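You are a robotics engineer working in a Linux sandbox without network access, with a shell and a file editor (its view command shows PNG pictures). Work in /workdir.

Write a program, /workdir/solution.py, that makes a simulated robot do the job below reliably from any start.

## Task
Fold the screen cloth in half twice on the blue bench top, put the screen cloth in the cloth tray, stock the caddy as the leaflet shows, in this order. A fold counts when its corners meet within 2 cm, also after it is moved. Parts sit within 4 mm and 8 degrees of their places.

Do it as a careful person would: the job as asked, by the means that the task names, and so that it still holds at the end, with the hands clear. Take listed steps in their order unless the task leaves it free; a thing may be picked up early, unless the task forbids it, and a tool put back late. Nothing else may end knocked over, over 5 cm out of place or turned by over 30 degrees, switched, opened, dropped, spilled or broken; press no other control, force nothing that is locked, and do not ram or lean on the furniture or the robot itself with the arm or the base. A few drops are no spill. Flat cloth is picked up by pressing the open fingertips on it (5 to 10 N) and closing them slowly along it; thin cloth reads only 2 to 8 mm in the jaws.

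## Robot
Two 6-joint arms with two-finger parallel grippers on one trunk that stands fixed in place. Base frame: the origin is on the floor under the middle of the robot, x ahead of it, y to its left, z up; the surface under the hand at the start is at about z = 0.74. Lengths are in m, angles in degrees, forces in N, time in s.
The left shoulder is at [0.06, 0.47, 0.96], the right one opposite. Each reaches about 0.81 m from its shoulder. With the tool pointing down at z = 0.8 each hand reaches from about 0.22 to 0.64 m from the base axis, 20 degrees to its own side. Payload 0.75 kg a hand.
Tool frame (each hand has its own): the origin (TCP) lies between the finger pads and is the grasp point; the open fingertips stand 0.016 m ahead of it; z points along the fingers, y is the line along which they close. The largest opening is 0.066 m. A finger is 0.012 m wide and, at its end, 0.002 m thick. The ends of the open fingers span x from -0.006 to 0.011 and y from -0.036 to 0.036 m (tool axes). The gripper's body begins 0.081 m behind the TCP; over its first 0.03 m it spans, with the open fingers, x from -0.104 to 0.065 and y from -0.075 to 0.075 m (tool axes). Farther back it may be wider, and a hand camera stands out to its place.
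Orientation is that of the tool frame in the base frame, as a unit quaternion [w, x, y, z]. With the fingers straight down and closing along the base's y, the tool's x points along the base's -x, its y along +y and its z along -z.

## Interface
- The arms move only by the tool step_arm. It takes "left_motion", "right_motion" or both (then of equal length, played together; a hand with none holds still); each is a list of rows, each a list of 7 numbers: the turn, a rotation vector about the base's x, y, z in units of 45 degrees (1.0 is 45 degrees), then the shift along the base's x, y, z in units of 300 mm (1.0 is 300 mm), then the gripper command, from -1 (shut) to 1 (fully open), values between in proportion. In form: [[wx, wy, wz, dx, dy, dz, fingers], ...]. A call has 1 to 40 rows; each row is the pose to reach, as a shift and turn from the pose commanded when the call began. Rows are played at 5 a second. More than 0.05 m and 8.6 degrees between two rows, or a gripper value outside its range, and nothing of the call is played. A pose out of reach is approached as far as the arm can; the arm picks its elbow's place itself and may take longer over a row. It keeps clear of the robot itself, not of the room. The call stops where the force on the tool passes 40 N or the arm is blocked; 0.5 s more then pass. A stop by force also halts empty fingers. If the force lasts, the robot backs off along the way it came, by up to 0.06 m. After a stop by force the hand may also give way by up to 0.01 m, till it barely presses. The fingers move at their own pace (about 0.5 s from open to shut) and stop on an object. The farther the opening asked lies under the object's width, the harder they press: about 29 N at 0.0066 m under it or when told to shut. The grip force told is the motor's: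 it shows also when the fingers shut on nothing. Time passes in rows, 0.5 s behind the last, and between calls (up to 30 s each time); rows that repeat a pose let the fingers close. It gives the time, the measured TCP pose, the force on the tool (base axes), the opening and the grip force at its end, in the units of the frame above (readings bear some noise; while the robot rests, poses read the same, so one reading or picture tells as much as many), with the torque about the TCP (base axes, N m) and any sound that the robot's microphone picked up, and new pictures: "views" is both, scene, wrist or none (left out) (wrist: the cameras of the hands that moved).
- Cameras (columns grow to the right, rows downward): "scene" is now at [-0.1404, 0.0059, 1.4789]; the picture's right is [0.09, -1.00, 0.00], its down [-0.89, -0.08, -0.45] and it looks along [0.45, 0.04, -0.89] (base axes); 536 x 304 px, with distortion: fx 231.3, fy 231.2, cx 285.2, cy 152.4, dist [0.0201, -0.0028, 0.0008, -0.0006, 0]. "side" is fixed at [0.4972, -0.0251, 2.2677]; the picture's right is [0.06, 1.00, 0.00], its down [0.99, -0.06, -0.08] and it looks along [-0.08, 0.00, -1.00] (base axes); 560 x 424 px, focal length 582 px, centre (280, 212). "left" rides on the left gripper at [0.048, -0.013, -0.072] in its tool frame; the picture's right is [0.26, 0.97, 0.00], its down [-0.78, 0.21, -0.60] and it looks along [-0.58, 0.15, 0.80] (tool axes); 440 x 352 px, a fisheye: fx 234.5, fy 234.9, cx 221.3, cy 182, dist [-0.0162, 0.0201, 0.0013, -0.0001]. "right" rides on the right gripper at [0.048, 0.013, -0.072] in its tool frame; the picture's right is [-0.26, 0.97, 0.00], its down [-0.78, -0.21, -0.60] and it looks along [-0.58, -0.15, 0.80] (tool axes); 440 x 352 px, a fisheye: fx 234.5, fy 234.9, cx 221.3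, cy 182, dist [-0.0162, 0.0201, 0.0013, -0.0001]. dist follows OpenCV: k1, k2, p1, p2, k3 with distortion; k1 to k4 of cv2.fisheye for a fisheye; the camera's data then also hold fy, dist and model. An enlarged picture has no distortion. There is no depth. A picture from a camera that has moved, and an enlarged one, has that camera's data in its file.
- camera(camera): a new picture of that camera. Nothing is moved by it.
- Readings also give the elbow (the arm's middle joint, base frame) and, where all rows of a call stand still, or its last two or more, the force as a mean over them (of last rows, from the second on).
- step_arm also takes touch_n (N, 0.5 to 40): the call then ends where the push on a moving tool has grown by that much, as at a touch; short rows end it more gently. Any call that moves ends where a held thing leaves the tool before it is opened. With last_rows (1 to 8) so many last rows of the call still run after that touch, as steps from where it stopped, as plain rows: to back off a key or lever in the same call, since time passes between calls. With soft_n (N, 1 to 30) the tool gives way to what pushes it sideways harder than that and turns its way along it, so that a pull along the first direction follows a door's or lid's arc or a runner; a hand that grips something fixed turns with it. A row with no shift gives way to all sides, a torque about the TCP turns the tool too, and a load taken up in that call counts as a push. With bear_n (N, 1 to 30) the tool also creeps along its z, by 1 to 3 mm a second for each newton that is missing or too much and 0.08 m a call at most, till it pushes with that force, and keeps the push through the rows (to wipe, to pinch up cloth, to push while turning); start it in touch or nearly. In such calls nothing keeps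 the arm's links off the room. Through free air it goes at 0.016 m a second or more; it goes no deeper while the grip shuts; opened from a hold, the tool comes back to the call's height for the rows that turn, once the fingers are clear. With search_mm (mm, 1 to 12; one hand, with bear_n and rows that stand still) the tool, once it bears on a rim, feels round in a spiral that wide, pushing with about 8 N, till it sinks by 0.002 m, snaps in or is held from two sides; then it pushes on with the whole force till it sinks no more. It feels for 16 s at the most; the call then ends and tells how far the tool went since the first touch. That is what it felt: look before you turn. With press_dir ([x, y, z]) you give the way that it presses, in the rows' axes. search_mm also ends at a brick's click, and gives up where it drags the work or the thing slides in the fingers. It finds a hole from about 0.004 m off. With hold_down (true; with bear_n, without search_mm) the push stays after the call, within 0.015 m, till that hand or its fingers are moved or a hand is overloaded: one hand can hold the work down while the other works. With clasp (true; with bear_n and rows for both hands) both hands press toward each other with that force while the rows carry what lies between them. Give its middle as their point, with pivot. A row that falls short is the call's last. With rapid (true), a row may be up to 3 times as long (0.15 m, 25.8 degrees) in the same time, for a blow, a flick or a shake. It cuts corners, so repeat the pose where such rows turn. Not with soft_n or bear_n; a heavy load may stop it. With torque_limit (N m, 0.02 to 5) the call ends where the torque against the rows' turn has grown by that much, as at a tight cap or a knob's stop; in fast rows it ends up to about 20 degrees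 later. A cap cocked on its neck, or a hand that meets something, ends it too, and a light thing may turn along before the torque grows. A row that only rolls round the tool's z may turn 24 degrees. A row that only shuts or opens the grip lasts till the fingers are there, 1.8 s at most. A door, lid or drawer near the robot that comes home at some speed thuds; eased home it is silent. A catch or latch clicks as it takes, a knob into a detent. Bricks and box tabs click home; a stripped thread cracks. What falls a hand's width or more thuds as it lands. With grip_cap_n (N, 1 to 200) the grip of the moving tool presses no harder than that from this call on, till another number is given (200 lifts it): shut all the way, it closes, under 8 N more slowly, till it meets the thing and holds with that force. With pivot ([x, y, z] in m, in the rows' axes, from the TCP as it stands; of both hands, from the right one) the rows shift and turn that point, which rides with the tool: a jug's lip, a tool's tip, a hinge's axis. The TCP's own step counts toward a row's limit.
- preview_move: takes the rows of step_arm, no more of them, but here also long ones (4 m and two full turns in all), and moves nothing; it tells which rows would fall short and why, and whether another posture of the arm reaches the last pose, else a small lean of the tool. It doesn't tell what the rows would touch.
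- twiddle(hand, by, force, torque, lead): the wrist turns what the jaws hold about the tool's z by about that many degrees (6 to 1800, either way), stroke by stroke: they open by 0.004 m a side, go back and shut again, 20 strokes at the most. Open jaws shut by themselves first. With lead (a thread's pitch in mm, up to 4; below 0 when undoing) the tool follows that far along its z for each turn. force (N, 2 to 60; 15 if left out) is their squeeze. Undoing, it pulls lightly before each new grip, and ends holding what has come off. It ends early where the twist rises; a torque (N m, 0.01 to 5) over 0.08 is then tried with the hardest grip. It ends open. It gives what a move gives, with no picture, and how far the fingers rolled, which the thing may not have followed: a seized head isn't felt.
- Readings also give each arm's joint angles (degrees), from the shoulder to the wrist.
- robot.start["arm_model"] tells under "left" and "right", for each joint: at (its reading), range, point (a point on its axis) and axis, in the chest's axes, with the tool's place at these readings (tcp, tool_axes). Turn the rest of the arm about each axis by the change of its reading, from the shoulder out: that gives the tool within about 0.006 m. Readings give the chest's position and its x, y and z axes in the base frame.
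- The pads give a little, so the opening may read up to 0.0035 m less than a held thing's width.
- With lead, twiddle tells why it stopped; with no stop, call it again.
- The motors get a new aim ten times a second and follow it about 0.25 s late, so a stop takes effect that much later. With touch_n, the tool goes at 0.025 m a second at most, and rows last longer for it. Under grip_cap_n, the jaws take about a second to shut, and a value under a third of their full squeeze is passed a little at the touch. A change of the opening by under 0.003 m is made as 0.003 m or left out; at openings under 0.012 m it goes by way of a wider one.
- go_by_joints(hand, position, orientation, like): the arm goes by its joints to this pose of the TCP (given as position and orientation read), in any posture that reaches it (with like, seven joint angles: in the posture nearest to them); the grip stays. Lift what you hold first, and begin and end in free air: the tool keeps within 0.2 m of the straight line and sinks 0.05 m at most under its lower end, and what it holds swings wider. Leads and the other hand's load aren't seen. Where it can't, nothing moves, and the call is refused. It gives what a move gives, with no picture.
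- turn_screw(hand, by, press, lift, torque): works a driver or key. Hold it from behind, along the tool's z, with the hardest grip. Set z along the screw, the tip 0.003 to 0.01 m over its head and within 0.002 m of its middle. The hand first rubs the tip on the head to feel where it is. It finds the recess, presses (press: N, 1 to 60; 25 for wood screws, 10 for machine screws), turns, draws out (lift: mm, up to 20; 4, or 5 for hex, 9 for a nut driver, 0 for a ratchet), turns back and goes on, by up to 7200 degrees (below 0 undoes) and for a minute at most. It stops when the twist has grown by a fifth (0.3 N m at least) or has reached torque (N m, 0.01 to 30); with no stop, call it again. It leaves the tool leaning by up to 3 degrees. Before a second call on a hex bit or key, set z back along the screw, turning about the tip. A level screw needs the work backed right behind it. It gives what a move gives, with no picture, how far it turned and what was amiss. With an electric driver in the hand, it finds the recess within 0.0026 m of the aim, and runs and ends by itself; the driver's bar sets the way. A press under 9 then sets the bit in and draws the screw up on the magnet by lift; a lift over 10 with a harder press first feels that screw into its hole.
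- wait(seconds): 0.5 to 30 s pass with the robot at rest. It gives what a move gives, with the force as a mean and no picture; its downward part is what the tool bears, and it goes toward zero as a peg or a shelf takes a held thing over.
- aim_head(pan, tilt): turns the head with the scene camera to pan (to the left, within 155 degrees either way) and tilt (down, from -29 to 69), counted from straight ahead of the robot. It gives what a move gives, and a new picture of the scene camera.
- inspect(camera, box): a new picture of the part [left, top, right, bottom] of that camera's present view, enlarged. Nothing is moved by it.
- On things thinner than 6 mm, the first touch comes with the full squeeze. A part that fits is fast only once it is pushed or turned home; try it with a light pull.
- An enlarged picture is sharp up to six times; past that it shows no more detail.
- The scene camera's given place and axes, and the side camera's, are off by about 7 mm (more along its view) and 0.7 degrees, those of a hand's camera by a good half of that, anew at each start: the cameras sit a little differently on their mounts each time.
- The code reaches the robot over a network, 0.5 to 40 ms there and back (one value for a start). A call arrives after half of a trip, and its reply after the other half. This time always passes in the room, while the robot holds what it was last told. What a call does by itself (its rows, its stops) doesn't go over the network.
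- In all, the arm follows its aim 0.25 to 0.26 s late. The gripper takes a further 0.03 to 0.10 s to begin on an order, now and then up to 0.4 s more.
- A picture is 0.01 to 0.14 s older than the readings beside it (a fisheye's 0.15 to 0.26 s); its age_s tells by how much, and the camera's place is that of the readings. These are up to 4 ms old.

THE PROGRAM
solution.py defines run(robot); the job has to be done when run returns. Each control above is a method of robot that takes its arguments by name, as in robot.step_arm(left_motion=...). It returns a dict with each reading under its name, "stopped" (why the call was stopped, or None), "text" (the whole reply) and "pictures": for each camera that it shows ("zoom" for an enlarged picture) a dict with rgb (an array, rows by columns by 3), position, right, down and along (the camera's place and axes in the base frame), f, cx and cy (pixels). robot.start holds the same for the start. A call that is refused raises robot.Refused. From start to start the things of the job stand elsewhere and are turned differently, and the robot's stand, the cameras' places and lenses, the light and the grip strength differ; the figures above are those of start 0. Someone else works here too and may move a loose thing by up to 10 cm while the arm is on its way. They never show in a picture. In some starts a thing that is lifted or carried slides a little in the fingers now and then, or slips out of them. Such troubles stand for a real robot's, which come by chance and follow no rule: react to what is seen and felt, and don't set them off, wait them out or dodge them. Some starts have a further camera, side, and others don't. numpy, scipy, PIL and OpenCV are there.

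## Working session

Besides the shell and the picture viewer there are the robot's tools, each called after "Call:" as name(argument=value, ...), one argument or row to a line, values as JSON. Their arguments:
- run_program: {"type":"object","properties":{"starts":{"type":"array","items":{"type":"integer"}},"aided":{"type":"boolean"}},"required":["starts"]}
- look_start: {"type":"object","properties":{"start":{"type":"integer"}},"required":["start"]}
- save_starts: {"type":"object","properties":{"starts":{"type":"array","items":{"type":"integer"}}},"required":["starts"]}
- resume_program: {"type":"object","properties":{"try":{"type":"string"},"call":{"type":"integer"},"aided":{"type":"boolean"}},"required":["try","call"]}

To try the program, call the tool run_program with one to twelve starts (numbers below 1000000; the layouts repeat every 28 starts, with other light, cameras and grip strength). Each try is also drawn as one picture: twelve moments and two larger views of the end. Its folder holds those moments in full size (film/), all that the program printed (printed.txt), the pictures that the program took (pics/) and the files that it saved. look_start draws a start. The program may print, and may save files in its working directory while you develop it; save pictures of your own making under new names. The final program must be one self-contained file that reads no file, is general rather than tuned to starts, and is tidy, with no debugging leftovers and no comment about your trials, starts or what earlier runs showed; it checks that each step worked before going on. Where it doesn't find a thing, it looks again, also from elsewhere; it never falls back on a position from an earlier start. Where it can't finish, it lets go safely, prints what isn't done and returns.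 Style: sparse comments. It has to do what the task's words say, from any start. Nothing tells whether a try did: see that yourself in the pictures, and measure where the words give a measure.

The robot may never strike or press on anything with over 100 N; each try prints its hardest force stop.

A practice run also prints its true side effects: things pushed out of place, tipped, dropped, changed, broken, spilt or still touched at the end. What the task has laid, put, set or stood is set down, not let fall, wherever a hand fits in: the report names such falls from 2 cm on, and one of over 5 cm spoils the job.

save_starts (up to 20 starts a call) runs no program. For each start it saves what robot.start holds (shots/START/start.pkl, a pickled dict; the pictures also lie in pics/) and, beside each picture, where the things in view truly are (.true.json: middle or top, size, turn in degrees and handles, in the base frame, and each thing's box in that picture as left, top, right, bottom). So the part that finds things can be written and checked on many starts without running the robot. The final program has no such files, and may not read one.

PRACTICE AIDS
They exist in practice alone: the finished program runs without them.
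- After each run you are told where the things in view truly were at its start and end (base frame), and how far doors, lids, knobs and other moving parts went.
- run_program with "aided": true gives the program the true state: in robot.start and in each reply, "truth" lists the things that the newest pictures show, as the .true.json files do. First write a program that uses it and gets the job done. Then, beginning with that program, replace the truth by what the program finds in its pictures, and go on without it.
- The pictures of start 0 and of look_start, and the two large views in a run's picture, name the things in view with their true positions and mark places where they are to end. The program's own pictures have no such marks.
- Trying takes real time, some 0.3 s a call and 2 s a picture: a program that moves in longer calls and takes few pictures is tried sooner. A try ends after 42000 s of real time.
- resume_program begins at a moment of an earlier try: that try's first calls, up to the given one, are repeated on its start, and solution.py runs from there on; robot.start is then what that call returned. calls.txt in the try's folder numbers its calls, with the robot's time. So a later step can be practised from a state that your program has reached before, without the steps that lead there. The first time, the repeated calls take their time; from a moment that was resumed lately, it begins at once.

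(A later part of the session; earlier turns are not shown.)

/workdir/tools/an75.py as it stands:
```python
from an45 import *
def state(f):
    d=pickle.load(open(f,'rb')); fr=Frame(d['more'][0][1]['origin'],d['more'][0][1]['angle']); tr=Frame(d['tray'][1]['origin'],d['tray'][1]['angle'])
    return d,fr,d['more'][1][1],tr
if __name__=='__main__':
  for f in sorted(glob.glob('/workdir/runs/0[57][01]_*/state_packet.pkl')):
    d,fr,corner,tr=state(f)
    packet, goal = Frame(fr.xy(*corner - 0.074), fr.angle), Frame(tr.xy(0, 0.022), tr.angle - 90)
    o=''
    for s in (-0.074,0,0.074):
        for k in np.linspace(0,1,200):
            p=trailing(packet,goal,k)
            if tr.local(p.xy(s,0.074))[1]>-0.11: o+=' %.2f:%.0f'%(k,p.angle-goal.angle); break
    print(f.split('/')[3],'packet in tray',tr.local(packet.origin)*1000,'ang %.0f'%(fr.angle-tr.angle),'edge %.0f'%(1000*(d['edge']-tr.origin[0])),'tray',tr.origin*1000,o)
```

```bash
cd /workdir && cat src/f_cloth.py
```

```text
HALF = CLOTH_SIDE / 2
EASY_REACH = 0.582
SPAN = CLOTH_SIDE - 0.036
LAYING = np.array([[0.112, 0.175], [0.106, 0.150], [0.08, 0.125], [-0.005, 0.068], [-0.045, 0.036], [-0.06, 0.03]])
TRAY_FLOOR = 0.004
U, V = np.eye(2)


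def tip_of(pose):
    return pose[:3] + axes(pose) @ [PAD_X, 0, TIP]


def incline(pose):
    return np.degrees(np.arccos(-axes(pose)[2, 2]))


def fingers_at(arm, xy, z, heading, tilt=0.0, lean=0.0, level=0.0):
    """The pose with the fingertips at a point, z over the bench; lean tips the wrist leftward.

    For more reach it is tilted by up to level degrees more, then inclined toward the shoulder.
    """
    inward = -toward(arm.outward(xy))
    way = -np.sign(inward @ toward(heading))
    for more in np.arange(0, 60, 1.5):
        R = axes([0, 0, 0, heading, tilt + way * min(more, level), 0])
        R = turn(at(left_of(inward) * np.radians(max(0, more - level)), 0)) @ turn(at(toward(heading) * -np.radians(lean), 0)) @ R
        tcp = at(xy, BENCH + z + 0.005 * abs(R[2, 0])) - R @ [PAD_X, 0, TIP]
        if norm(tcp - R[:, 2] * arm.hand_length - arm.shoulder) < EASY_REACH:
            break
    return pose_of(tcp, R)


def hanging(rig, frame, t, z, span=SPAN):
    """Both hands at the ends of the cloth's middle line, which runs along u."""
    return {hand: fingers_at(rig.arms[hand], frame.xy(side * span / 2, t), z, frame.angle + 90 + 90 * side,
                             level=45 if z < 0.04 and frame.angle > 45 else 18 * (side > 0)) for hand, side in zip(HANDS, (1, -1))}


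def closed_corner(rig, frame, s, t, z):
    return fingers_at(rig.arms["right"], frame.xy(s, t), z, frame.angle, lean=-26)


def open_corner(rig, frame, s, t, z, lean=0.0):
    return fingers_at(rig.arms["left"], frame.xy(s, t), z, frame.angle - 90, 22, lean, 18)


def across(rig, frame, s, t, z, lean=0.0):
    return fingers_at(rig.arms["left"], frame.xy(s, t), z, frame.angle + 90, 0, -lean, 35)


def together(rig, stations, gaps=None, **options):
    return rig.move({hand: [station[hand] for station in stations] for hand in stations[0]}, gaps, **options)


def drawn_back(frame):
    """How far the strip is drawn toward the robot before it is turned over."""
    return np.clip(frame.xy(-0.132, -0.06)[0] - 0.245, 0, 0.09)


def strip_work(rig, frame):
    """The hands' poses in making a strip and folding it: hand, opening, the incline that does no harm, poses."""
    lays, back = [hanging(rig, frame, t, z) for t, z in LAYING[[1, -1]]], drawn_back(frame)
    return (("left", 0.04, 30, [lay["left"] for lay in lays]), ("right", 0.01, 36, [lay["right"] for lay in lays]),
            ("right", 0.02, 36, [closed_corner(rig, frame, s, -0.06, z) for s, z in ((-0.132, 0.014), (0.05 - back, 0.06), (0.11 - back, 0.02))]),
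            ("left", 0.044, 26, [open_corner(rig, frame, s, 0.045, 0) for s in (-0.133, 0.12 - back)]),
            ("left", 0.04, 10, [across(rig, frame, s - back, t, 0) for s, t in ((0.15, 0.06), (0.02, 0.01))]))


def strip_points(frame, open_edge=0.075):
    return at(frame.xy(*block([-HALF, -0.08, 0], [HALF, open_edge, 0], 0.02)[:, :2].T), CLOTH_Z)


def strip_merit(rig, frame, solids, edge):
    """The least clearance of cloth and hands, less a toll for long reaches."""
    outline = strip_points(frame)
    room = [clearance(outline, solids) + 0.012, outline[:, 0].min() - edge + 0.015]
    if min(room) < 0.005:
        return min(room) - 1
    toll, work = 0.3 * max(0, -clearance(strip_points(frame, LAYING[1, 0]), solids)), strip_work(rig, frame)
    for hand, gap, harmless, poses in work:
        room.append(clearance(swept(hand, poses, gap), solids))
        toll += max(0, max(map(incline, poses)) - harmless) ** 2 * 3e-5 + max(0, max(map(rig.arms[hand].stretch, poses)) - EASY_REACH)
    return min(*room, 0.02) - toll - 4e-5 * work[0][3][-1][5] ** 2


def plan_strip(rig, near, solids, edge):
    def merit(place):
        return strip_merit(rig, Frame(place[:2], place[2]), solids, edge)
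    places = block([0.4, near[1] - 0.06, 0], [0.49, near[1] + 0.09, 0], 0.03)
    found = [max((place + [0, 0, angle] for place in places), key=merit) for angle in (0, 15)]
    for step in (0.015, 0.008, 0.004):
        changes = block([-1] * 3, [1] * 3, 1) * [step, step, 400 * step]
        found = [max(place + changes, key=merit) for place in found]
    best = max(found, key=merit)
    return Frame(best[:2], best[2]), merit(best)


def middle_line(corners):
    """The line to fold along, u pointing to the left, and its length."""
    left, right = corners[:2].mean(0), corners[2:].mean(0)
    return Frame((left + right) / 2 - 0.003 * left_of(unit(left - right)), bearing(left - right)), norm(left - right)


def make_room(rig, bench, corners):
    """Plans where the strip will lie, and sets aside the parts that stand in the way."""
    line, length = middle_line(corners)
    pinch = swept("right", [hanging(rig, line, 0, z, length - 0.036)["right"] for z in (0, 0.03, 0.06)], 0.04)
    blocking = [part for part, foot in bench.parts.items() if clearance(pinch, part.solids(foot)) < 0.009]
    backdrop = [Backdrop(rig.whole)]
    frame, merit = plan_strip(rig, line.origin, bench.solids(blocking) + backdrop, bench.edge)
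    if merit < 0.004:
        frame, merit = plan_strip(rig, line.origin, bench.solids(PARTS) + backdrop, bench.edge)
    needed = np.vstack([pinch, strip_points(frame)] + [swept(hand, poses, gap) for hand, gap, _, poses in strip_work(rig, frame)])
    blocking = [part for part, foot in bench.parts.items() if clearance(needed, part.solids(foot)) < 0.004 or part in blocking]
    note("plan", frame.origin * 1000, frame.angle, merit * 1000, [part.name for part in blocking])
    for part in blocking:
        Errand(bench, part).persist(Errand.set_aside, np.vstack([needed, at(line.xy(*block([-HALF, -HALF, 0], [HALF, HALF, 0])[:, :2].T), CLOTH_Z)]))
    return frame, bool(blocking)


def rim_in(view, frame, ground=blue):
    points, normals = rim_on_bench(view, *cloth_rim(view, ground))
    return frame.local(points), spun(normals, -frame.angle)


def edge_near(rim, place, out, width=0.025):
    """How far the rim that faces the way out lies beyond a place; None if it is not seen."""
    points, normals = rim
    beyond, aside = (points - place) @ out, cross2(points - place, np.array(out))
    good = (normals @ out > 0.75) & (np.abs(aside) < width) & (np.abs(beyond) < 0.05)
    return np.median(beyond[good]) if good.sum() > 5 else None


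def corner_near(rim, place, along):
    """The open corner near a place, at the end of the cloth that faces the way along; None if it is not seen."""
    corner = np.array(place, float)
    for _ in range(2):
        end, side = edge_near(rim, corner - 0.022 * V, along, 0.018), edge_near(rim, corner - 0.025 * along, V, 0.02)
        corner += (end or 0) * along + (side or 0) * V
    return None if end is None or side is None else corner


def touch_down(rig, poses, gap, force):
    go(rig, {hand: [raised(pose, 0.028), raised(pose, 0.008)] for hand, pose in poses.items()}, dict.fromkeys(poses, gap), pace=0.008)
    return rig.press(poses, force)


def pinch_line(rig, line, length, gap=0.04, force=8, slack=0.01):
    """Pinches the cloth near both ends of a line and lifts it a little; gives the span to carry it by."""
    poses, empty = hanging(rig, line, 0, 0.001, length - 0.036), HANDS
    for _ in range(4):
        touch_down(rig, {hand: poses[hand] for hand in empty}, gap, force)
        for hand in empty:
            for rows in (6, 1, 1):
                rig.press({hand: poses[hand]}, force if rows > 1 else force - 3)
                if rig.grip({hand: 0.0}, rows=rows, rest=2, grip_cap_n=20):
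                    break
        note("pinch", [rig.gap(hand) for hand in HANDS], *[(rig.pose(hand) - poses[hand]) * [1000, 1000, 1000, 1, 1, 1] for hand in HANDS])
        if min(map(rig.gap, HANDS)) > 0.001:
            span = norm(tip_of(rig.pose("left")) - tip_of(rig.pose("right"))) - slack
            together(rig, [hanging(rig, line, 0, z, span + less) for z, less in ((0.005, 0.4 * slack), (0.012, 0), (0.025, 0))], pace=0.008)
            if min(map(rig.gap, HANDS)) > 0.001:
                return span
            together(rig, [hanging(rig, line, 0, 0.005, span + slack)], pace=0.008)
        empty = [hand for hand in HANDS if rig.gap(hand) <= 0.001]
        go(rig, {hand: raised(poses[hand], 0.02) for hand in empty}, dict.fromkeys(empty, gap), pace=0.008, grip_cap_n=200)
    raise Failed("the cloth could not be pinched")


def take_cloth(rig, bench):
    """Gets hold of the spread cloth by its middle line; gives that line, the span and the place for the strip."""
    for _ in range(5):
        scene = see_cloth(rig)
        frame, changed = make_room(rig, bench, corners_in(rig, scene))
        if changed:
            park(rig, "right")
            continue
        line, length = middle_line(corners_in(rig, scene))
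        together(rig, [hanging(rig, line, 0, 0.16, CLOTH_SIDE)], dict.fromkeys(HANDS, 0.04), rest=2)
        if not has_moved(rig, scene, rig.zoom(around(line.origin, 0.25))):
            for hand in HANDS:
                match_rim(rig, rig.wrist(hand), scene)
            line, length = middle_line(corners_in(rig, scene))
            together(rig, [hanging(rig, line, 0, z, length - 0.036) for z in (0.12, 0.035)], pace=0.02)
            if not has_moved(rig, scene, rig.zoom(around(line.origin, 0.25))):
                return line, pinch_line(rig, line, length), frame
        park(rig, *HANDS)
        bench.see_tray()
        bench.survey()
        park(rig, "right")
    raise Failed("the cloth does not stay in its place")


def lay_strip(rig, line, span, frame):
    """Lets the cloth hang in half, turns it and lays it down; the right hand keeps its hold."""
    top, over = LAYING[0, 1], Frame(frame.xy(0, LAYING[0, 0]), frame.angle)
    together(rig, [hanging(rig, line, 0, z, span) for z in (0.045, 0.1, top)], pace=0.015)
    together(rig, [hanging(rig, between(line, over, k), 0, top, span) for k in np.linspace(0.125, 1, 8)], pace=0.02, rest=6)
    note("hang", over)
    stations = [hanging(rig, frame, t, z, span) for t, z in LAYING[1:]]
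    t, z = LAYING[-1]
    stations[-1]["right"] = closed_corner(rig, frame, -span / 2, t, z)
    together(rig, stations, pace=0.012)
    note("laid", [rig.gap(hand) for hand in HANDS])
    rig.grip({"left": 0.03}, rows=2, rest=1, grip_cap_n=200)
    rig.move({"left": raised(rig.pose("left"), 0.04), "right": closed_corner(rig, frame, -span / 2 - 0.004, t - 0.004, 0.013)}, pace=0.008)
    go(rig, {"left": [hanging(rig, frame, 0.12, 0.15, 0.2)["left"], open_corner(rig, frame, -0.07, 0.17, 0.16)]})


def close_by(rig, way, gap, shift, roll=0.0, lead=0.0, force=20):
    """Closes the left hand while it moves along way, so that its rear finger pushes the cloth's edge."""
    steps = []
    for part in np.r_[np.linspace(0.1, 1, 10), 1, 1]:
        tip = at(-left_of(way), 0) * roll * part
        steps.append([*tip, *(at(way * (shift * part + lead * min(1, 3 * part)), 0) + np.cross(np.radians(tip), TIP * UP)), gap * (1 - part)])
    if not rig.push({"left": steps}, grip_cap_n=force):
        rig.grip({"left": 0.0}, rest=2)


def straddle(rig, frame, posture, edge, t, out, gap, lean, force, outside=0.005):
    """Sets the left hand down with one finger on the cloth and the other just beyond its end, which faces out along u."""
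    s = edge + out * (outside - gap / 2)
    for _ in range(3):
        touch_down(rig, {"left": posture(rig, frame, s, t, 0.002, out * lean)}, gap, force)
        rig.grip({"left": gap}, rest=1)
        pose = rig.pose("left")
        finger = max((frame.local(pose[:3] + axes(pose) @ [0.008, side * rig.gap("left") / 2, TIP]) for side in (-1, 1)), key=lambda at_: out * at_[0])
        beyond = edge_near(rim_in(rig.wrist("left"), frame), finger, out * U, 0.02)
        note("land", (finger - [edge, t]) * 1000, beyond and beyond * 1000, (tip_of(pose)[2] - BENCH) * 1000, pose[5])
        if beyond is None or abs(beyond + outside) < 0.0055:
            break
        s += out * (beyond + outside)
        rig.move({"left": raised(pose, 0.025)}, pace=0.012)


def fold_strip(rig, frame):
    """Takes the strip's near end by both corners and lays it on the far end; gives the packet's open corner."""
    rim = rim_in(rig.zoom(around(frame.origin, 0.2)), frame)
    near, far = (corner_near(rim, [way * HALF, 0.07], way * U) for way in (-1, 1))
    note("cloth", frame, "f1", near, far, [edge_near(rim, [s, -0.075], -V, 0.03) for s in (-0.05, 0.11)])
    if near is None or far is None:
        raise Failed("the folded strip is not to be seen")
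    gap, held = 0.044, frame.local(tip_of(rig.pose("right")))
    go(rig, {"left": open_corner(rig, frame, near[0] + 0.015, near[1] - 0.005, 0.05)}, {"left": gap}, rest=2)
    seen = corner_near(rim_in(rig.wrist("left"), frame), near, -U)
    near = near if seen is None else seen
    note("near", near * 1000)
    t = near[1] - 0.024
    straddle(rig, frame, open_corner, near[0], t, -1, gap, 2.5, 6)
    close_by(rig, frame.u, gap, 0.019)
    ahead, back = frame.local(tip_of(rig.pose("left")))[0] - held[0], drawn_back(frame)

    def both(s, z, ahead, aside=0.0):
        return {"left": open_corner(rig, frame, s + ahead, t + aside, z), "right": closed_corner(rig, frame, s, held[1] + 0.004 + aside, z)}
    together(rig, [both(held[0] + 0.005, 0.03, ahead), both(held[0] - back + 0.02, 0.06, ahead + 0.004)], pace=0.01, rest=2)
    note("look", "left")
    note("cloth", frame, "take", rig.gap("left") * 1000, back * 1000)
    far[0] -= max(0, back - 0.012)
    aside = far[1] - near[1]
    together(rig, [both(far[0] - s, z, ahead, aside * share) for s, z, share in ((0.22, 0.08, 0.3), (0.16, 0.088, 0.6), (0.115, 0.072, 0.9))],
             pace=0.012, rest=2)
    seen = corner_near(rim_in(rig.wrist("left"), frame), far, U)
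    note("cloth", frame, "far", far, seen)
    far = far if seen is None else seen
    aside = far[1] - near[1] - 0.003
    end = far[0] - 0.0505 + 0.4 * aside
    together(rig, [both(end - s, z, 0.012, aside) for s, z in ((0.045, 0.062), (0.015, 0.034), (0, 0.015))], pace=0.012)
    rig.move({"left": both(end, 0.012, 0.015, aside)["left"]}, pace=0.004)
    for s, z, more, pace in ((0.008, 0.012, 0.022, 0.004), (0.03, 0.012, 0.02, 0.006), (0.034, 0.055, 0.02, 0.015)):
        together(rig, [both(end + s, z, more, aside)], {"left": 0.03, "right": 0.024}, pace=pace, grip_cap_n=200)
    go(rig, {"right": [closed_corner(rig, frame, end - 0.02, held[1] - 0.03, 0.13), PARK["right"]]})
    return far


def flatten(rig, frame, corner, z=0.0):
    """Presses down the corners that curl up."""
    def finger(s, height):
        return across(rig, frame, corner[0] - s, corner[1] - 0.012, z + height)
    go(rig, {"left": finger(0.028, 0.05)}, {"left": 0.0})
    go(rig, {"left": [finger(0.028, 0.028), finger(0.026, 0.014), finger(0.009, 0.011)]}, pace=0.006)
    note("sweep", (rig.pose("left") - finger(0.009, 0.011))[:3] * 1000)
    rig.press({"left": finger(0.009, 0.005)}, 4)
    note("pressed", (tip_of(rig.pose("left"))[2] - BENCH - z) * 1000)
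    go(rig, {"left": raised(rig.pose("left"), 0.05)}, pace=0.012)
    note("cloth", frame, "tap")


def trailing(packet, goal, share):
    """The packet's frame on its way to the goal, drawn crease first, so that its open end follows without skidding."""
    ahead, aside = goal.local(packet.xy(0.074)) - [0.074, 0]
    points = np.array([packet.xy(0.074), packet.xy(0.074 - max(0.06, 0.85 * aside)), goal.xy(0.074 + min(ahead, 0.18)), goal.xy(0.074)])
    while len(points) > 2:
        points = points[:-1] + share * np.diff(points, axis=0)
    way = points[0] - points[1]
    return Frame(points[0] - share * way - 0.074 * unit(way), bearing(way))


def lay_in_tray(rig, bench, frame, corner):
    """Takes the packet by its last crease and draws it into the tray; gives its frame there."""
    gap, t = 0.04, corner[1] - 0.065
    go(rig, {"left": across(rig, frame, corner[0] - 0.138, t, 0.06)}, {"left": gap}, rest=2)
    crease = corner[0] - 0.146 - (edge_near(rim_in(rig.wrist("left"), frame), [corner[0] - 0.146, t], -U, 0.02) or 0)
    note("crease", (crease - corner[0]) * 1000)
    straddle(rig, frame, across, crease, t, -1, gap, 5, 5, 0.009)
    note("cloth", frame, "land")
    close_by(rig, frame.u, gap, 0.02, 1, 0.006, 10)
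    packet, goal = Frame(frame.xy(*corner - 0.074), frame.angle), Frame(bench.tray.xy(0, 0.022), bench.tray.angle - 90)
    hold = packet.local(tip_of(rig.pose("left")))
    note("cloth", frame, "hold", hold, rig.gap("left") * 1000)
    frames = [trailing(packet, goal, share) for share in np.linspace(0, 1, 21)]
    gone = np.cumsum(norm(np.diff([f.xy(*hold) for f in frames], axis=0)))
    heights = np.minimum(np.interp(gone, [0, 0.015, 0.04, 0.1, 0.2], [0.008, 0.025, 0.037, 0.046, 0.052]),
                         np.interp(gone[-1] - gone, [0, 0.04, 0.08], [0.021, 0.043, 0.052]))
    poses = [across(rig, f, hold[0] + 0.4 * max(0, z - 0.02), hold[1], z, min(38, 12 + 1200 * way)) for f, way, z in zip(frames[1:], gone, heights)]
    rig.move({"left": poses[:9]}, pace=0.012)
    note("cloth", frames[9], "mid", rig.gap("left") * 1000)
    rig.move({"left": poses[9:]}, pace=0.012)
    note("cloth", goal, "down", rig.gap("left") * 1000)
    rig.grip({"left": 0.02}, rows=2, rest=1, grip_cap_n=200)
    go(rig, {"left": [across(rig, goal, hold[0] - s, hold[1], z, 38) for s, z in ((0.022, 0.028), (0.035, 0.07))]}, {"left": 0.036}, pace=0.008)
    return goal


def layer_edges(view, frame, z, corner, out, inset):
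    """How far along the way out the top layer and the whole cloth reach, some way in from a corner."""
    steps = np.arange(-0.05, 0.04, 0.0005)
    grid = corner + steps[:, None] * out - np.linspace(0.004, inset, 12)[:, None, None] * out[::-1]
    pixels = view.pixel(at(frame.xy(grid[..., 0], grid[..., 1]), BENCH + z))
    cloth = sample(yellow(blur(view.rgb, 0.8)).astype(np.float32), pixels) > 0.5
    light = np.log(sample(view.rgb[..., :2].sum(-1), pixels) + 20)
    fall = gaussian_filter1d(light, 6, order=1) - gaussian_filter1d(light, 1.5, order=1)
    shadows = (blur(fall, 0.8) > 0.009) & (np.cumsum(cloth, 1) > 8)
    ends = len(steps) - 1 - cloth[:, ::-1].argmax(1)
    tops = np.where(shadows.any(1), np.minimum(shadows.argmax(1) + 2, ends), ends)
    return corner @ out + np.median(steps[[tops, ends]], axis=1)


def see_corners(rig, frame, floor, corner):
    """The packet's open corner and that of its top layer."""
    go(rig, {"left": across(rig, frame, corner[0] + 0.005, corner[1] + 0.012, floor + 0.09)}, {"left": 0.05}, rest=2)
    view, z = rig.wrist("left"), floor + 0.012
    for inset in (0.04, 0.016, 0.016):
        top, end = layer_edges(view, frame, z, corner, U, inset)
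        corner = np.array([end, layer_edges(view, frame, z, np.array([end, corner[1]]), V, 0.009)[1]])
    return corner, np.array([top, layer_edges(view, frame, z, np.array([top, corner[1]]), V, 0.016)[1]])


def draw_top(rig, frame, floor, corner, top):
    """Pinches the top layer alone at its corner and lays that on the others."""
    def fingers(s, t, z):
        return {"left": across(rig, frame, s, t - 0.022, floor + z, 2)}
    gap = 0.038
    s, t = top[0] + 0.004 - gap / 2, top[1]
    go(rig, fingers(s, t, 0.05), {"left": gap})
    touch_down(rig, fingers(s, t, 0.004), gap, 3)
    close_by(rig, -frame.u, gap, 0.018)
    rig.move(fingers(frame.local(tip_of(rig.pose("left")))[0], t, 0.022), pace=0.005)
    note("cloth", frame, "pinched", rig.gap("left") * 1000)
    s, t = corner[0] - 0.033, corner[1] + 0.003
    together(rig, [fingers(s, t, 0.02), fingers(s, t, 0.011)], pace=0.005)
    rig.move(fingers(s + 0.012, t, 0.012), {"left": 0.024}, pace=0.003, grip_cap_n=200)
    together(rig, [fingers(s + 0.022, t, 0.013), fingers(s + 0.022, t, 0.05)], pace=0.006)


def even_up(rig, frame, floor, corner, overhang=None):
    """Draws the top layer out as long as it falls short; gives the open corner, its overhang, and whether the layers meet.

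    The third layer may overhang the lower two and hide them; where that is not given, corner tells where they end.
    """
    for last in (False, False, True):
        rim, top = see_corners(rig, frame, floor, corner)
        if overhang is None:
            overhang = np.clip(rim[0] - corner[0], 0, 0.012)
        corner = rim - 0.7 * overhang * U
        note("cloth", frame, "seen", rim, top - rim, overhang * 1000)
        short = norm((top - corner).clip(max=[0, 1]))
        if short < 0.0105 or last:
            return rim, overhang, short < 0.016
        draw_top(rig, frame, floor, corner, top)
```

```bash
cd /workdir && cat exp/h1.py exp/dbg.py; cat tools/ru.sh; cat tools/an45.py tools/an80.py; ls tools exp
```

```text
RIG=[None]; KEEP={}; NK=[0]
def keep(tag,v,**k):
    cv2.imwrite('s_%s.png'%tag,v.rgb[...,::-1].astype(np.uint8)); d=dict(v.__dict__); d['rgb']=v.rgb.astype(np.uint8); d['likeness']={}
    pickle.dump(dict(view=d,truth=dict(RIG[0].robot.T),**k),open('k_%s.pkl'%tag,'wb'))
_w=Rig.wrist; _z=Rig.zoom
def _wr(self,h,box=None):
    v=_w(self,h,box); keep('%03d%s'%(self.robot.n,h[0]),v); return v
def _zo(self,p):
    v=_z(self,p); keep('%03dz'%self.robot.n,v); return v
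Rig.wrist=_wr; Rig.zoom=_zo
mm=lambda a:' '.join('(%s)'%' '.join('%.0f'%(1000*v) for v in r) for r in a)
SC=[None]
def world(rig):
    """truth -> calibrated frame, by the spread cloth"""
    v,T=SC[0]; C=corners_in(rig,v); C=np.array([C[norm(C-t).argmin()] for t in T]); ang,sh=rigid_fit(T,C)
    return lambda xy: spun(np.array(xy)[...,:2],ang)+sh
_sc=see_cloth
def see_cloth(rig):
    v=_sc(rig)
    if rig.robot.T['screen cloth']['lies_open']>0.95 or SC[0] is None: SC[0]=v,tc(rig)[:,:2]
    return v
def fmt(a): return ' '.join('%.1f'%x if isinstance(x,float) else str(np.round(x,1)) if isinstance(x,np.ndarray) else str(x) for x in a)
def true_off(rig,p):
    t=rig.robot.T[p.name]; C=rig.robot.T['cleaning caddy']; return 'true %s z%.0f t%d'%(((t['centre'][:2]-spun(p.hole,C['yaw'])-C['centre'][:2])*1000).round(1),(t['foot_top_z'][0]-CADDY_TOP)*1000,t['tilt'])
def note(tag,*a):
    rig=RIG[0]; T=rig.robot.T; n='#%d'%rig.robot.n
    if tag=='tray': t=a[0].tray; log('N tray',n,t and ((t.origin-world(rig)(T['cloth tray inside']['top']))*1000).round(),a[0].edge)
    elif tag=='parts':
        to=world(rig); log('N parts',n,'caddy %.2f'%a[1],((a[0].caddy[:2]-to(T['cleaning caddy']['centre']))*1000).round(),' '.join('%.2f/%.0f'%(e,1000*norm(xy[:2]-to(T[p.name]['centre']))) for p,(xy,e) in a[2].items()))
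    elif tag=='cloth':
        f=a[0]; rig.zoom(around(f.xy(0.0),0.2)); t=T['screen cloth']; Q=tc(rig)[[3,0,1,2]]; L=np.c_[f.local(world(rig)(Q)),Q[:,2]-0.741]
        ex=[(np.array([np.nan if y is None else y for y in x])*1000) if isinstance(x,(list,np.ndarray)) else x for x in a[2:]]
        if a[1] in('f1','take','far'): txt=mm([L[1]-L[0],L[2]-L[3]])+' c3,c2 '+mm(L[[0,3],:2])
        else: txt=mm(L[1:]-L[0])+' max %.0f top %.0f c3 '%(1000*norm(Q[:,None]-Q).max(),t['top_z']*1000-740)+mm(L[:1])
        log('C',a[1],n,txt,fmt(ex))
    elif tag=='hang':
        f=a[0]; rig.zoom(around(f.xy(0.0),0.2)); Q=tc(rig)[[3,0,1,2]]; log('N hang',n,mm(np.c_[f.local(world(rig)(Q)),Q[:,2]-0.741]))
    elif tag=='save': save(*a)
    elif tag=='look': rig.wrist(a[0])
    elif tag=='FAILED': log('FAILED',n,*a)
    elif a and isinstance(a[0],Part): log('P',tag,n,fmt([('%.2f'%x if isinstance(x,float) else x) for x in a[1:]]),true_off(rig,a[0]) if tag in('over','left','trouble','slid','held') else '')
    else: log('N',tag,n,fmt(a))
_run=run
_ri=Rig.__init__
def _init(self,robot): _ri(self,robot); RIG[0]=self
Rig.__init__=_init
def run(robot):
    _run(Spy(robot)); rig=RIG[0]; rig.aim_head(0,50); rig.zoom(area((0.2,-0.6),(0.7,0.6))); T=rig.robot.T; Q=tc(rig); tr=T['cloth tray inside']['top']
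    log('R cloth max %.0f xy %.0f off %s'%(1000*norm(Q[:,None]-Q).max(),1000*norm((Q[:,None]-Q)[...,:2]).max(),mm([np.array(T['screen cloth']['centre'])-tr])),'| parts',*['ok' if norm(T[p.name]['centre'][:2]-spun(p.hole,T['cleaning caddy']['yaw'])-T['cleaning caddy']['centre'][:2])<0.004 and T[p.name]['tilt']<8 and abs(T[p.name]['foot_top_z'][0]-0.745)<0.003 else true_off(rig,p) for p in PARTS])
def plain(o):
    if isinstance(o,Part): return ('Part',o.name)
    if isinstance(o,(View,Frame,Arm)): return (type(o).__name__,{k:({} if k=='likeness' else v) for k,v in o.__dict__.items()})
    return ('raw',o)
def unplain(o):
    if o[0]=='Part': return [p for p in PARTS if p.name==o[1]][0]
    if o[0]=='raw': return o[1]
    x=globals()[o[0]].__new__(globals()[o[0]]); x.__dict__.update(o[1]); return x
def save(tag,b,*more):
    rig=RIG[0]; rig.grip({'left':rig.arms['left'].order}); log('SAVE',tag,rig.robot.n)
    pickle.dump(dict(x=rig.calibration.x,arms={h:plain(a) for h,a in rig.arms.items()},whole=plain(rig.whole),head=rig.head,reading={k:v for k,v in rig.reading.items() if k!='pictures'},T=rig.robot.T,sc=(plain(SC[0][0]),SC[0][1]),
      parts={p.name:f for p,f in b.parts.items()},seated=[p.name for p in b.seated],caddy=b.caddy,tray=plain(b.tray),edge=b.edge,more=[plain(m) for m in more]),open('state_%s.pkl'%tag,'wb'))
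def restore(robot,tag):
    import glob
    d=pickle.load(open(sorted(glob.glob('/workdir/runs/%s_start%d/state_%s.pkl'%(globals().get('FROM','*'),START,tag)))[0],'rb')); rig=RIG[0]=Rig.__new__(Rig); rig.robot=Spy(robot); rig.robot.T=d['T']
    rig.arms={h:unplain(a) for h,a in d['arms'].items()}; rig.calibration=Calibration(rig.arms); rig.calibration.x=d['x']; rig.calibration.solve(0); rig.whole=unplain(d['whole']); rig.head=d['head']; rig.reading=d['reading']; SC[0]=unplain(d['sc'][0]),d['sc'][1]
    b=Bench(rig); P={p.name:p for p in PARTS}; b.parts={P[n]:f for n,f in d['parts'].items()}; b.seated=[P[n] for n in d['seated']]; b.caddy=d['caddy']; b.tray=unplain(d['tray']); b.edge=d['edge']
    return rig,b,*[unplain(m) for m in d['more']]
import os,time,pickle
np.set_printoptions(precision=4,suppress=True,linewidth=200)
_LOG=open('log.txt','w',buffering=1)
def log(*a): print(*a,file=_LOG)
START=int(os.getcwd().split('start')[-1].split('_')[0]); K=START//28
class Spy:
    def __init__(s,rb): s.rb=rb; s.start=rb.start; s.Refused=rb.Refused; s.T={t['name']:t for t in rb.start.get('truth',[])}; s.T0=dict(s.T); s.n=0
    def __getattr__(s,n):
        def f(**k):
            r=getattr(s.rb,n)(**k); s.n+=1
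            for t in r.get('truth',[]) or []:
                o=s.T.get(t['name']); key='centre' if 'centre' in t else 'top'
                if o and key in t and t['name']!='screen cloth' and abs(o[key][2]-t[key][2])<0.002 and abs(t[key][2]-s.T0.get(t['name'],o)[key][2])<0.002 and np.hypot(*(np.array(o[key])-t[key])[:2])>0.008: log('MOVED call',s.n,t['name'],o[key],t[key])
                if o and t['name']=='screen cloth' and min(o['lies_open'],t['lies_open'])>0.95 and np.hypot(*(np.array(o[key])-t[key])[:2])>0.008: log('MOVED call',s.n,t['name'],o[key],t[key])
                s.T[t['name']]=t
            if r.get('stopped'): log('STOP call',s.n,r['stopped'])
            elif n=='step_arm' and any(w in r['text'] for w in('short','reach','could not','limit')): log('SHORT call',s.n,[l[max(0,max(l.find(w) for w in('short','reach','limit'))-100):][:200] for l in r['text'].split('\n') if any(w in l for w in('short','reach','could not','limit'))][0][-200:])
            return r
        return f
def st(rig,tag,*hs):
    for h in hs or HANDS: log(tag,'#',rig.robot.n,h,rig.pose(h).round(3),'gap',rig.gap(h),'F',rig.reading[h+'_force'],rig.reading[h+'_grip_force'])
def tc(rig): return np.array(rig.robot.T['screen cloth']['own_corners'])

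#!/bin/sh
for d in /workdir/runs/$1_*; do echo ${d##*start}; grep -E "^($2) " $d/log.txt | sed "s/'//g; s/  */ /g; s/, / /g; s/: /=/g; s/np.float64//g; s/\.\([] ]\)/\1/g" | cut -c1-${3:-170}; done
import sys; sys.path.insert(0,'/workdir/tools')
from off import *; G=load(); globals().update(G)
np.set_printoptions(precision=1,suppress=True,linewidth=200)
def getv(run,s,tag):
    k=pickle.load(open(f'/workdir/runs/{run}_start{s}/k_{tag}.pkl','rb')); v=View.__new__(View); v.__dict__.update(k['view']); v.rgb=v.rgb.astype('float32'); v.likeness={}; return v,k['truth']
if __name__=='__main__':
  for i,p in enumerate(PARTS):
    out=[]
    for s in (0,8,35,54):
        try: v,T=getv('045',s,'p%d_03'%i)
        except Exception: continue
        C=T['cleaning caddy']; cad=np.r_[C['centre'][:2],C['yaw']]; P,R=v.tool
        held=(R.T@(UP*-p.hold)+[PAD_X,0,0],R[2]*[1,0,1])
        held,sh=see_held(p,v,held); held,sh=see_held(p,v,held); o=''
        for n in (3,4,5):
            v,T=getv('045',s,'p%d_%02d'%(i,n)); P,R=v.tool; t=T[p.name]; C=T['cleaning caddy']
            holes,_=fit_caddy(v,cad,(0.008,0.004,0.002,0.0015)); e=P+R@(held[0]+unit(held[1])*p.height/2)-holes[i]
            tr=np.array(t['centre'])-at(C['centre'][:2]+spun(p.hole,C['yaw']),CADDY_TOP); o+=' %s%d'%(((e-tr)@R*1000),t['tilt'])
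        print(p.name[:6],s,o,np.degrees(R@held[1])[:2])
from an75 import *
import json
def TT(n):
    T={}
    for f in glob.glob(f'/workdir/shots/{n}/pics/*.true.json'):
        j=json.load(open(f))
        for t in (j if isinstance(j,list) else j.get('things',j.get('truth'))): T[t['name']]=t
    return T
def setup(n):
    T=TT(n); rig=Rig(Rb(n)); b=Bench(rig); c=T['cleaning caddy']; b.caddy=np.r_[c['centre'][:2],c['yaw']]
    bt=T['blue bench top']['top']; b.tray=Frame([bt[0]-0.15,bt[1]+0.335],0); b.edge=bt[0]-0.35
    b.parts={p:at(T[p.name]['centre'],BENCH) for p in PARTS if p.name in T}
    C=np.array(T['screen cloth']['own_corners'])[[3,0,1,2],:2]
    return rig,b,C,T
if __name__=='__main__':
  for n in range(28):
    rig,b,C,T=setup(n); o=''
    for p,f in b.parts.items():
        (poses,here),(_,there)=postures(b,p,f,0.018),postures(b,p,b.hole(p),0.008)
        row=(np.minimum(here,there)+0.3*(here+there)).argmax(); m=min(here[row],there[row])
        if m<0.004: o+=' %s t%d %.0f/%.0f'%(p.name[:6],TILTS[row,0],here[row]*1000,there[row]*1000)
        b.seated.append(p)
    print(n,len(b.parts),o)
exp:
arg.py
com.py
com0.py
com1.py
com2.py
com3.py
com4.py
com5.py
d_cloth.py
d_f.py
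d_g.py
d_two.py
dbg.py
e1.py
e10.py
e11.py
e12.py
e13.py
e14.py
e15.py
e16.py
e17.py
e18.py
e19.py
e2.py
e20.py
e21.py
e22.py
e23.py
e24.py
e25.py
e26.py
e27.py
e28.py
e29.py
e3.py
e30.py
e31.py
e32.py
e33.py
e34.py
e35.py
e36.py
e37.py
e38.py
e4.py
e40.py
e41.py
e42.py
e43.py
e44.py
e45.py
e46.py
e47.py
e5.py
e6.py
e7.py
e8.py
e9.py
h1.py
lib.py
tru.py

tools:
an1.py
an17.py
an2.py
an3.py
an4.py
an42.py
an42b.py
an42c.py
an42d.py
an42e.py
an44.py
an45.py
an45b.py
an45c.py
an46.py
an46b.py
an46c.py
an46d.py
an49.py
an5.py
an52.py
an53.py
an6.py
an7.py
an70.py
an71.py
an72.py
an73.py
an74.py
an75.py
an76.py
an77.py
an78.py
an79.py
an8.py
an80.py
an81.py
an82.py
arg.sh
cam.py
kin.py
lint.py
mk.sh
mont.py
off.py
ov.py
pl2.py
pl3.py
pl4.py
pl5.py
pl6.py
rr.py
ru.sh
t_tips.py
t_tips2.py
tab.py
tab2.py
```

```bash
cd /workdir && for s in 121 126 124 139 137; do echo == $s; grep -E "^(P|N ---|N others|N parts|N plan|N gap|N rings|STOP|SHORT|MOVED|FAILED|R )" runs/074_start$s/log.txt | cut -c1-170 | tail -n 32; done
```

```text
== 121
N parts #31 caddy 0.18 [ 2. -1.] 0.84/3 0.80/3 0.65/3 0.84/4 0.86/2 0.74/6 0.77/3 0.77/4
N plan #34 [430.  119.8] 12.2 19.3 []
N parts #113 caddy 0.16 [ 2. -0.] 0.85/3 0.78/3 0.63/7 0.83/4 0.88/3 0.74/4 0.77/3 0.77/4
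N --- #113 screen spray [42.8  0. ] 12.0 12.0
P stand #115 [-0.1 -0.1  0. ] 0.81 
N others #115 0.81/0 0.80/1 0.34/111 0.67/80 0.74/4 0.34/124 0.81/3 0.33/108
P trouble #115 the screen spray or its neighbours do not stay in place true [-198.5  157.6] z-29 t0
N parts #121 caddy 0.17 [ 2. -0.] 0.84/3 0.78/4 0.64/3 0.83/4 0.86/2 0.73/6 0.77/3 0.77/4
N --- #121 screen spray [42.7  0. ] 12.0 12.0
P stand #123 [-0.8 -0.1  0. ] 0.80 
N others #123 0.80/1 0.82/1 0.34/105 0.67/79 0.73/4 0.34/117 0.81/3 0.33/106
P trouble #123 the screen spray or its neighbours do not stay in place true [-198.5  157.6] z-29 t0
N parts #129 caddy 0.17 [ 2. -1.] 0.84/3 0.79/3 0.65/3 0.83/4 0.87/2 0.74/8 0.77/3 0.76/4
N --- #129 screen spray [42.7  0. ] 12.0 12.0
P stand #131 [-0.7 -0.2  0. ] 0.79 
N others #131 0.79/1 0.80/1 0.34/111 0.67/79 0.78/2 0.34/123 0.82/3 0.33/113
P trouble #131 the screen spray or its neighbours do not stay in place true [-198.5  157.6] z-29 t0
N parts #137 caddy 0.17 [ 2. -0.] 0.84/3 0.79/3 0.64/3 0.83/4 0.86/2 0.73/6 0.77/3 0.76/4
N --- #137 screen spray [42.7  0. ] 12.0 12.0
P stand #139 [-0.8 -0.1  0. ] 0.80 
N others #139 0.80/1 0.81/1 0.34/101 0.67/79 0.79/1 0.33/120 0.81/3 0.33/109
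P trouble #139 the screen spray or its neighbours do not stay in place true [-198.5  157.6] z-29 t0
FAILED #141 the screen spray or its neighbours do not stay in place
R cloth max 21 xy 16 off (-9 8 4) | parts true [-198.5  157.6] z-29 t0 true [-184.5  -36.7] z-29 t0 true [ 62.5 269.1] z-29 t0 true [-247.4   90.9] z-29 t0 true [-114.   
== 126
N parts #31 caddy 0.16 [0. 1.] 0.77/1 0.72/1 0.66/2 0.79/2 0.88/1 0.69/4 0.79/1 0.58/4
N plan #34 [426.  118.4] 9.2 19.2 ['air blower']
N --- #34 air blower [54.1  0. ] 12.0 12.0
P stand #36 [1.5 2.8 0. ] 0.67 
N others #36 0.32/76 0.49/2 0.67/3 0.63/62 0.30/133 0.35/112 0.42/82 0.58/5
P trouble #36 the air blower or its neighbours do not stay in place true [-162.9  254. ] z-29 t0
N parts #42 caddy 0.16 [-1.  1.] 0.77/2 0.73/1 0.64/2 0.79/2 0.89/1 0.69/4 0.79/2 0.57/4
N --- #42 air blower [54.1  0. ] 12.0 12.0
P stand #44 [0.8 3.  0. ] 0.69 
N others #44 0.32/76 0.49/2 0.69/3 0.64/61 0.30/133 0.35/111 0.42/79 0.59/4
P trouble #44 the air blower or its neighbours do not stay in place true [-162.9  254. ] z-29 t0
N parts #50 caddy 0.16 [-1.  1.] 0.77/1 0.73/0 0.65/3 0.79/2 0.89/1 0.69/3 0.79/1 0.56/4
N --- #50 air blower [54.  0.] 12.0 12.0
P stand #52 [0. 3. 0.] 0.67 
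N others #52 0.32/75 0.49/2 0.67/3 0.64/61 0.30/133 0.35/112 0.42/82 0.60/5
P trouble #52 the air blower or its neighbours do not stay in place true [-162.9  254. ] z-29 t0
N parts #58 caddy 0.16 [0. 1.] 0.77/2 0.73/0 0.65/1 0.79/2 0.89/1 0.69/3 0.79/2 0.54/4
N --- #58 air blower [54.2  0. ] 12.0 12.0
P stand #60 [2.2 2.5 0. ] 0.68 
N others #60 0.32/75 0.50/2 0.68/3 0.62/62 0.30/133 0.35/120 0.42/77 0.60/5
P trouble #60 the air blower or its neighbours do not stay in place true [-162.9  254. ] z-29 t0
FAILED #62 the air blower or its neighbours do not stay in place
R cloth max 419 xy 419 off (-17 -307 -3) | parts true [-269.9    3.5] z-29 t0 true [-174.3 -120.7] z-29 t0 true [-162.9  254. ] z-29 t0 true [-192.6   56.8] z-29 t0 true 
== 124
N others #335 0.86/2 0.40/140 0.59/95 0.32/123 0.30/170 0.43/124 0.48/85
P down #337 [ 1.5 -1.1 -0.2] 0.82 
N gap #338 36.0 17.2
P held #340 [-0.4 -1.8 -0.2] [-1.4  0.9] 62 60 59 61 34 16 29 28 15 true [0.4 0.8] z95 t2
N rings #340 [ 0.  70.8  0.   0.   0.   0.   0.   4.2]
N parts #344 caddy 0.09 [1. 1.] 0.73/4 0.73/3 0.90/3 0.45/3 0.83/3 0.78/1
N parts #346 caddy 0.08 [1. 1.] 0.69/4 0.70/3 0.87/3 0.43/3 0.80/3 0.74/1
N parts #348 caddy 0.10 [1. 0.] 0.66/4 0.61/2 0.85/2 0.54/1 0.65/4 0.58/1
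P held #350 [-0.   1.1  2.6] [-0.7 -0.6] 64 60 58 67 66 30 30 28 17 true [ 1.4 -1.2] z93 t2
N rings #350 [ 0.  70.8  0.   0.   0.   0.   0.   6.2]
N parts #354 caddy 0.09 [1. 1.] 0.73/4 0.68/1 0.90/3 0.45/3 0.84/4 0.78/1
N parts #356 caddy 0.08 [1. 1.] 0.70/4 0.66/1 0.87/3 0.43/3 0.81/4 0.74/1
N parts #358 caddy 0.11 [1. 0.] 0.67/4 0.64/2 0.86/3 0.53/1 0.66/3 0.58/1
P held #360 [-6.   0.2 15.9] [-3.1 -9. ] 29 28 19 25 43 26 25 58 21 true [2.4 1.8] z78 t10
N rings #360 [ 0.  72.9  0.   0.   0.   0.   0.   8.3]
N parts #364 caddy 0.09 [1. 1.] 0.71/4 0.65/3 0.90/3 0.45/3 0.83/3 0.78/1
N parts #366 caddy 0.08 [1. 1.] 0.68/4 0.64/3 0.87/3 0.43/3 0.80/3 0.74/1
N parts #368 caddy 0.10 [1. 0.] 0.66/3 0.62/2 0.85/3 0.54/0 0.64/3 0.56/1
P held #370 [-1.4  0.2  2.1] [-3.4 -9.9] 60 57 60 64 66 35 39 36 15 true [3.4 3.8] z77 t11
N rings #370 [ 0.  70.8  0.   0.   0.   0.   0.   8.3]
N parts #374 caddy 0.09 [1. 1.] 0.73/5 0.66/2 0.90/3 0.46/2 0.84/3 0.78/1
N parts #376 caddy 0.08 [1. 2.] 0.69/5 0.64/2 0.88/3 0.44/2 0.81/3 0.73/1
N parts #378 caddy 0.10 [1. 0.] 0.67/2 0.62/2 0.86/3 0.55/2 0.63/3 0.54/1
P held #380 [ 0.3 -0.1  0.3] [-3.3 -9.7] 63 61 64 63 64 57 36 39 17 true [2.4 3.8] z76 t11
N rings #380 [ 0.  72.9  0.   0.   0.   0.   0.  10.4]
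N parts #384 caddy 0.09 [1. 1.] 0.72/4 0.65/2 0.90/3 0.45/3 0.84/3 0.77/1
N parts #386 caddy 0.08 [1. 2.] 0.68/4 0.63/2 0.87/3 0.43/3 0.81/3 0.73/1
N parts #388 caddy 0.10 [1. 0.] 0.66/4 0.62/2 0.86/3 0.54/0 0.63/3 0.54/2
P trouble #388 the solvent bottle does not go into its hole true [-186.6  -49.2] z152 t15
P held #390 [-0.8  0.9  0.2] [-10.2   1.5] 74 71 73 69 55 66 31 34 27 true [-117.6 -276.2] z75 t11
FAILED #397 the solvent bottle does not go into its hole
R cloth max 17 xy 11 off (-3 23 5) | parts ok true [-123.6 -276.2] z-29 t0 true [-295.3  -17. ] z-29 t0 true [-209.7 -147. ] z-29 t0 true [-122.1  171.3] z-29 t0 true [-2
== 139
N parts #31 caddy 0.21 [ 2. -1.] 0.75/3 0.83/3 0.68/3 0.85/2 0.65/5 0.68/2 0.84/3 0.69/1
N plan #34 [418. 104.] 4.2 18.9 []
N parts #114 caddy 0.17 [ 1. -0.] 0.76/3 0.83/3 0.69/3 0.85/2 0.65/5 0.66/2 0.83/3 0.73/1
N --- #114 screen spray [ -8.2 -10. ] 11.7 11.7
P stand #116 [ 8.2 -3.7  0. ] 0.59 
N others #116 0.59/9 0.36/101 0.82/4 0.38/117 0.55/2 0.33/117 0.40/146 0.32/125
P down #118 [-1.1  2.2  0.7] 0.11 
P trouble #118 the screen spray is not between the fingers true [-289.8 -254. ] z-29 t0
N parts #124 caddy 0.18 [ 2. -0.] 0.76/3 0.83/3 0.69/3 0.85/2 0.64/5 0.67/2 0.84/3 0.70/1
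N --- #124 screen spray [ -8.1 -10. ] 11.7 11.7
P stand #126 [10.7  1.6  0. ] 0.59 
N others #126 0.59/9 0.36/111 0.82/3 0.39/116 0.55/3 0.33/118 0.40/149 0.32/130
P down #128 [-1.3  0.8 -0.1] 0.13 
P trouble #128 the screen spray is not between the fingers true [-289.8 -254. ] z-29 t0
N parts #134 caddy 0.19 [ 2. -0.] 0.76/3 0.83/3 0.68/3 0.85/2 0.66/5 0.67/2 0.83/4 0.70/1
N --- #134 screen spray [ -8.1 -10. ] 11.7 11.7
P stand #136 [10.2  3.1  0. ] 0.59 
N others #136 0.59/11 0.36/101 0.82/5 0.39/115 0.56/3 0.33/121 0.40/150 0.32/130
P down #138 [-1.2 -0.6 -0. ] 0.12 
P trouble #138 the screen spray is not between the fingers true [-289.8 -254. ] z-29 t0
N parts #144 caddy 0.19 [ 2. -1.] 0.75/3 0.83/3 0.69/3 0.85/2 0.65/5 0.68/2 0.83/4 0.69/1
N --- #144 screen spray [ -8.1 -10. ] 11.7 11.7
P stand #146 [10.5  1.6  0. ] 0.59 
N others #146 0.58/9 0.36/99 0.82/4 0.40/116 0.55/2 0.34/91 0.40/147 0.32/126
P down #148 [ 0.7 -0.7  0.1] 0.13 
P trouble #148 the screen spray is not between the fingers true [-289.8 -254. ] z-29 t0
FAILED #150 the screen spray is not between the fingers
R cloth max 17 xy 9 off (2 28 4) | parts true [-289.8 -254. ] z-29 t0 true [-154.6 -185. ] z-29 t0 true [-125.9 -162.1] z-29 t0 true [-216.5 -150. ] z-29 t0 true [-240.7 
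== 137
N parts #31 caddy 0.20 [1. 0.] 0.75/2 0.74/1 0.76/2 0.85/1 0.78/1 0.70/4 0.84/2 0.70/1
N plan #34 [430.  116.6] 12.2 19.4 []
STOP call 53 stopped in row 19 (right hand): the force on the tool passed its limit at 48 N (the readings are from after the stop); the commanded pose is now the measured
STOP call 55 stopped in row 17 (right hand): the force on the tool passed its limit at 40 N (the readings are from after the stop); the commanded pose is now the measured
FAILED #58 the folded strip is not to be seen
STOP call 59 stopped in row 4 (right hand): the force on the tool changed by as much as was asked; the commanded pose now lies on the row's line, as far along as the tool
R cloth max 283 xy 269 off (-12 -212 41) | parts true [ -43.8 -333.2] z-29 t0 true [ -60.  -114.5] z-29 t0 true [ -23.2 -514.8] z-29 t0 true [  69.8 -503.3] z-29 t0 true 
```

```bash
cd /workdir && cat runs/074_start137/log.txt | cut -c1-220; cat runs/074_start137/calls.txt | sed -n 40,62p | cut -c1-160; ls runs/074_start137 | head -50; cat tools/mont.py
```

```text
N tray #27 [1. 1.] 0.23600000000000007
N parts #31 caddy 0.20 [1. 0.] 0.75/2 0.74/1 0.76/2 0.85/1 0.78/1 0.70/4 0.84/2 0.70/1
N plan #34 [430.  116.6] 12.2 19.4 []
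N pinch #48 [0.0023, 0.0023] [ 1.7 -1.1 -0.2 -0.2  0.4 -0. ] [ 5.5  0.1  0.6 -0.1  0.5 -1. ]
N hang #51 (148 5 45) (154 7 44) (-137 37 39) (-141 20 32)
STOP call 53 stopped in row 19 (right hand): the force on the tool passed its limit at 48 N (the readings are from after the stop); the commanded pose is now the measured one
N laid #53 [0.0023, 0.0023]
STOP call 55 stopped in row 17 (right hand): the force on the tool passed its limit at 40 N (the readings are from after the stop); the commanded pose is now the measured one
C f1 #57 (10 -2 2) (1 18 19) c3,c2 (86 71) (-171 89) None None [nan nan]
FAILED #58 the folded strip is not to be seen
STOP call 59 stopped in row 4 (right hand): the force on the tool changed by as much as was asked; the commanded pose now lies on the row's line, as far along as the tool got
R cloth max 283 xy 269 off (-12 -212 41) | parts true [ -43.8 -333.2] z-29 t0 true [ -60.  -114.5] z-29 t0 true [ -23.2 -514.8] z-29 t0 true [  69.8 -503.3] z-29 t0 true [  12.2 -294.2] z-29 t0 true [  24.3 -586.7] z-29 
40 64.5 s inspect
41 66.1 s step_arm
42 66.8 s step_arm
43 67.5 s step_arm
44 68.2 s step_arm
45 69.0 s step_arm
46 72.8 s step_arm
47 73.6 s step_arm
48 76.8 s step_arm
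49 78.4 s step_arm
50 81.9 s step_arm
51 88.9 s step_arm
52 88.9 s inspect
53 93.3 s step_arm
54 94.7 s step_arm
55 98.5 s step_arm
56 104.2 s step_arm
57 104.3 s inspect
58 104.3 s inspect
59 105.7 s step_arm
60 107.5 s step_arm
61 111.8 s step_arm
62 118.4 s step_arm
calls.txt
film
film.png
k_004z.pkl
k_006r.pkl
k_008r.pkl
k_010r.pkl
k_012r.pkl
k_014z.pkl
k_016z.pkl
k_018l.pkl
k_020l.pkl
k_022l.pkl
k_024l.pkl
k_026z.pkl
k_027z.pkl
k_029z.pkl
k_031r.pkl
k_034z.pkl
k_036z.pkl
k_037l.pkl
k_038r.pkl
k_040z.pkl
k_052z.pkl
k_057z.pkl
k_058z.pkl
k_063z.pkl
log.txt
pics
printed.txt
s_004z.png
s_006r.png
s_008r.png
s_010r.png
s_012r.png
s_014z.png
s_016z.png
s_018l.png
s_020l.png
s_022l.png
s_024l.png
s_026z.png
s_027z.png
s_029z.png
s_031r.png
s_034z.png
s_036z.png
s_037l.png
s_038r.png
s_040z.png
import sys,cv2,numpy as np
def mont(ims,cols,scale=1.0,labels=None):
    ims=[cv2.resize(i,None,fx=scale,fy=scale,interpolation=cv2.INTER_CUBIC if scale>1 else cv2.INTER_AREA) for i in ims]
    h=max(i.shape[0] for i in ims); w=max(i.shape[1] for i in ims)
    rows=(len(ims)+cols-1)//cols
    M=np.zeros((rows*h,cols*w,3),np.uint8)
    for k,i in enumerate(ims):
        r,c=divmod(k,cols); M[r*h:r*h+i.shape[0],c*w:c*w+i.shape[1]]=i
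        if labels: cv2.putText(M,str(labels[k]),(c*w+3,r*h+14),0,0.5,(0,0,255),1)
    return M
if __name__=='__main__':
    out,cols,scale=sys.argv[1],int(sys.argv[2]),float(sys.argv[3]); fs=sys.argv[4:]
    cv2.imwrite(out,mont([cv2.imread(f) for f in fs],cols,scale,[ '/'.join(f.split('/')[-3::2]) for f in fs]))
```

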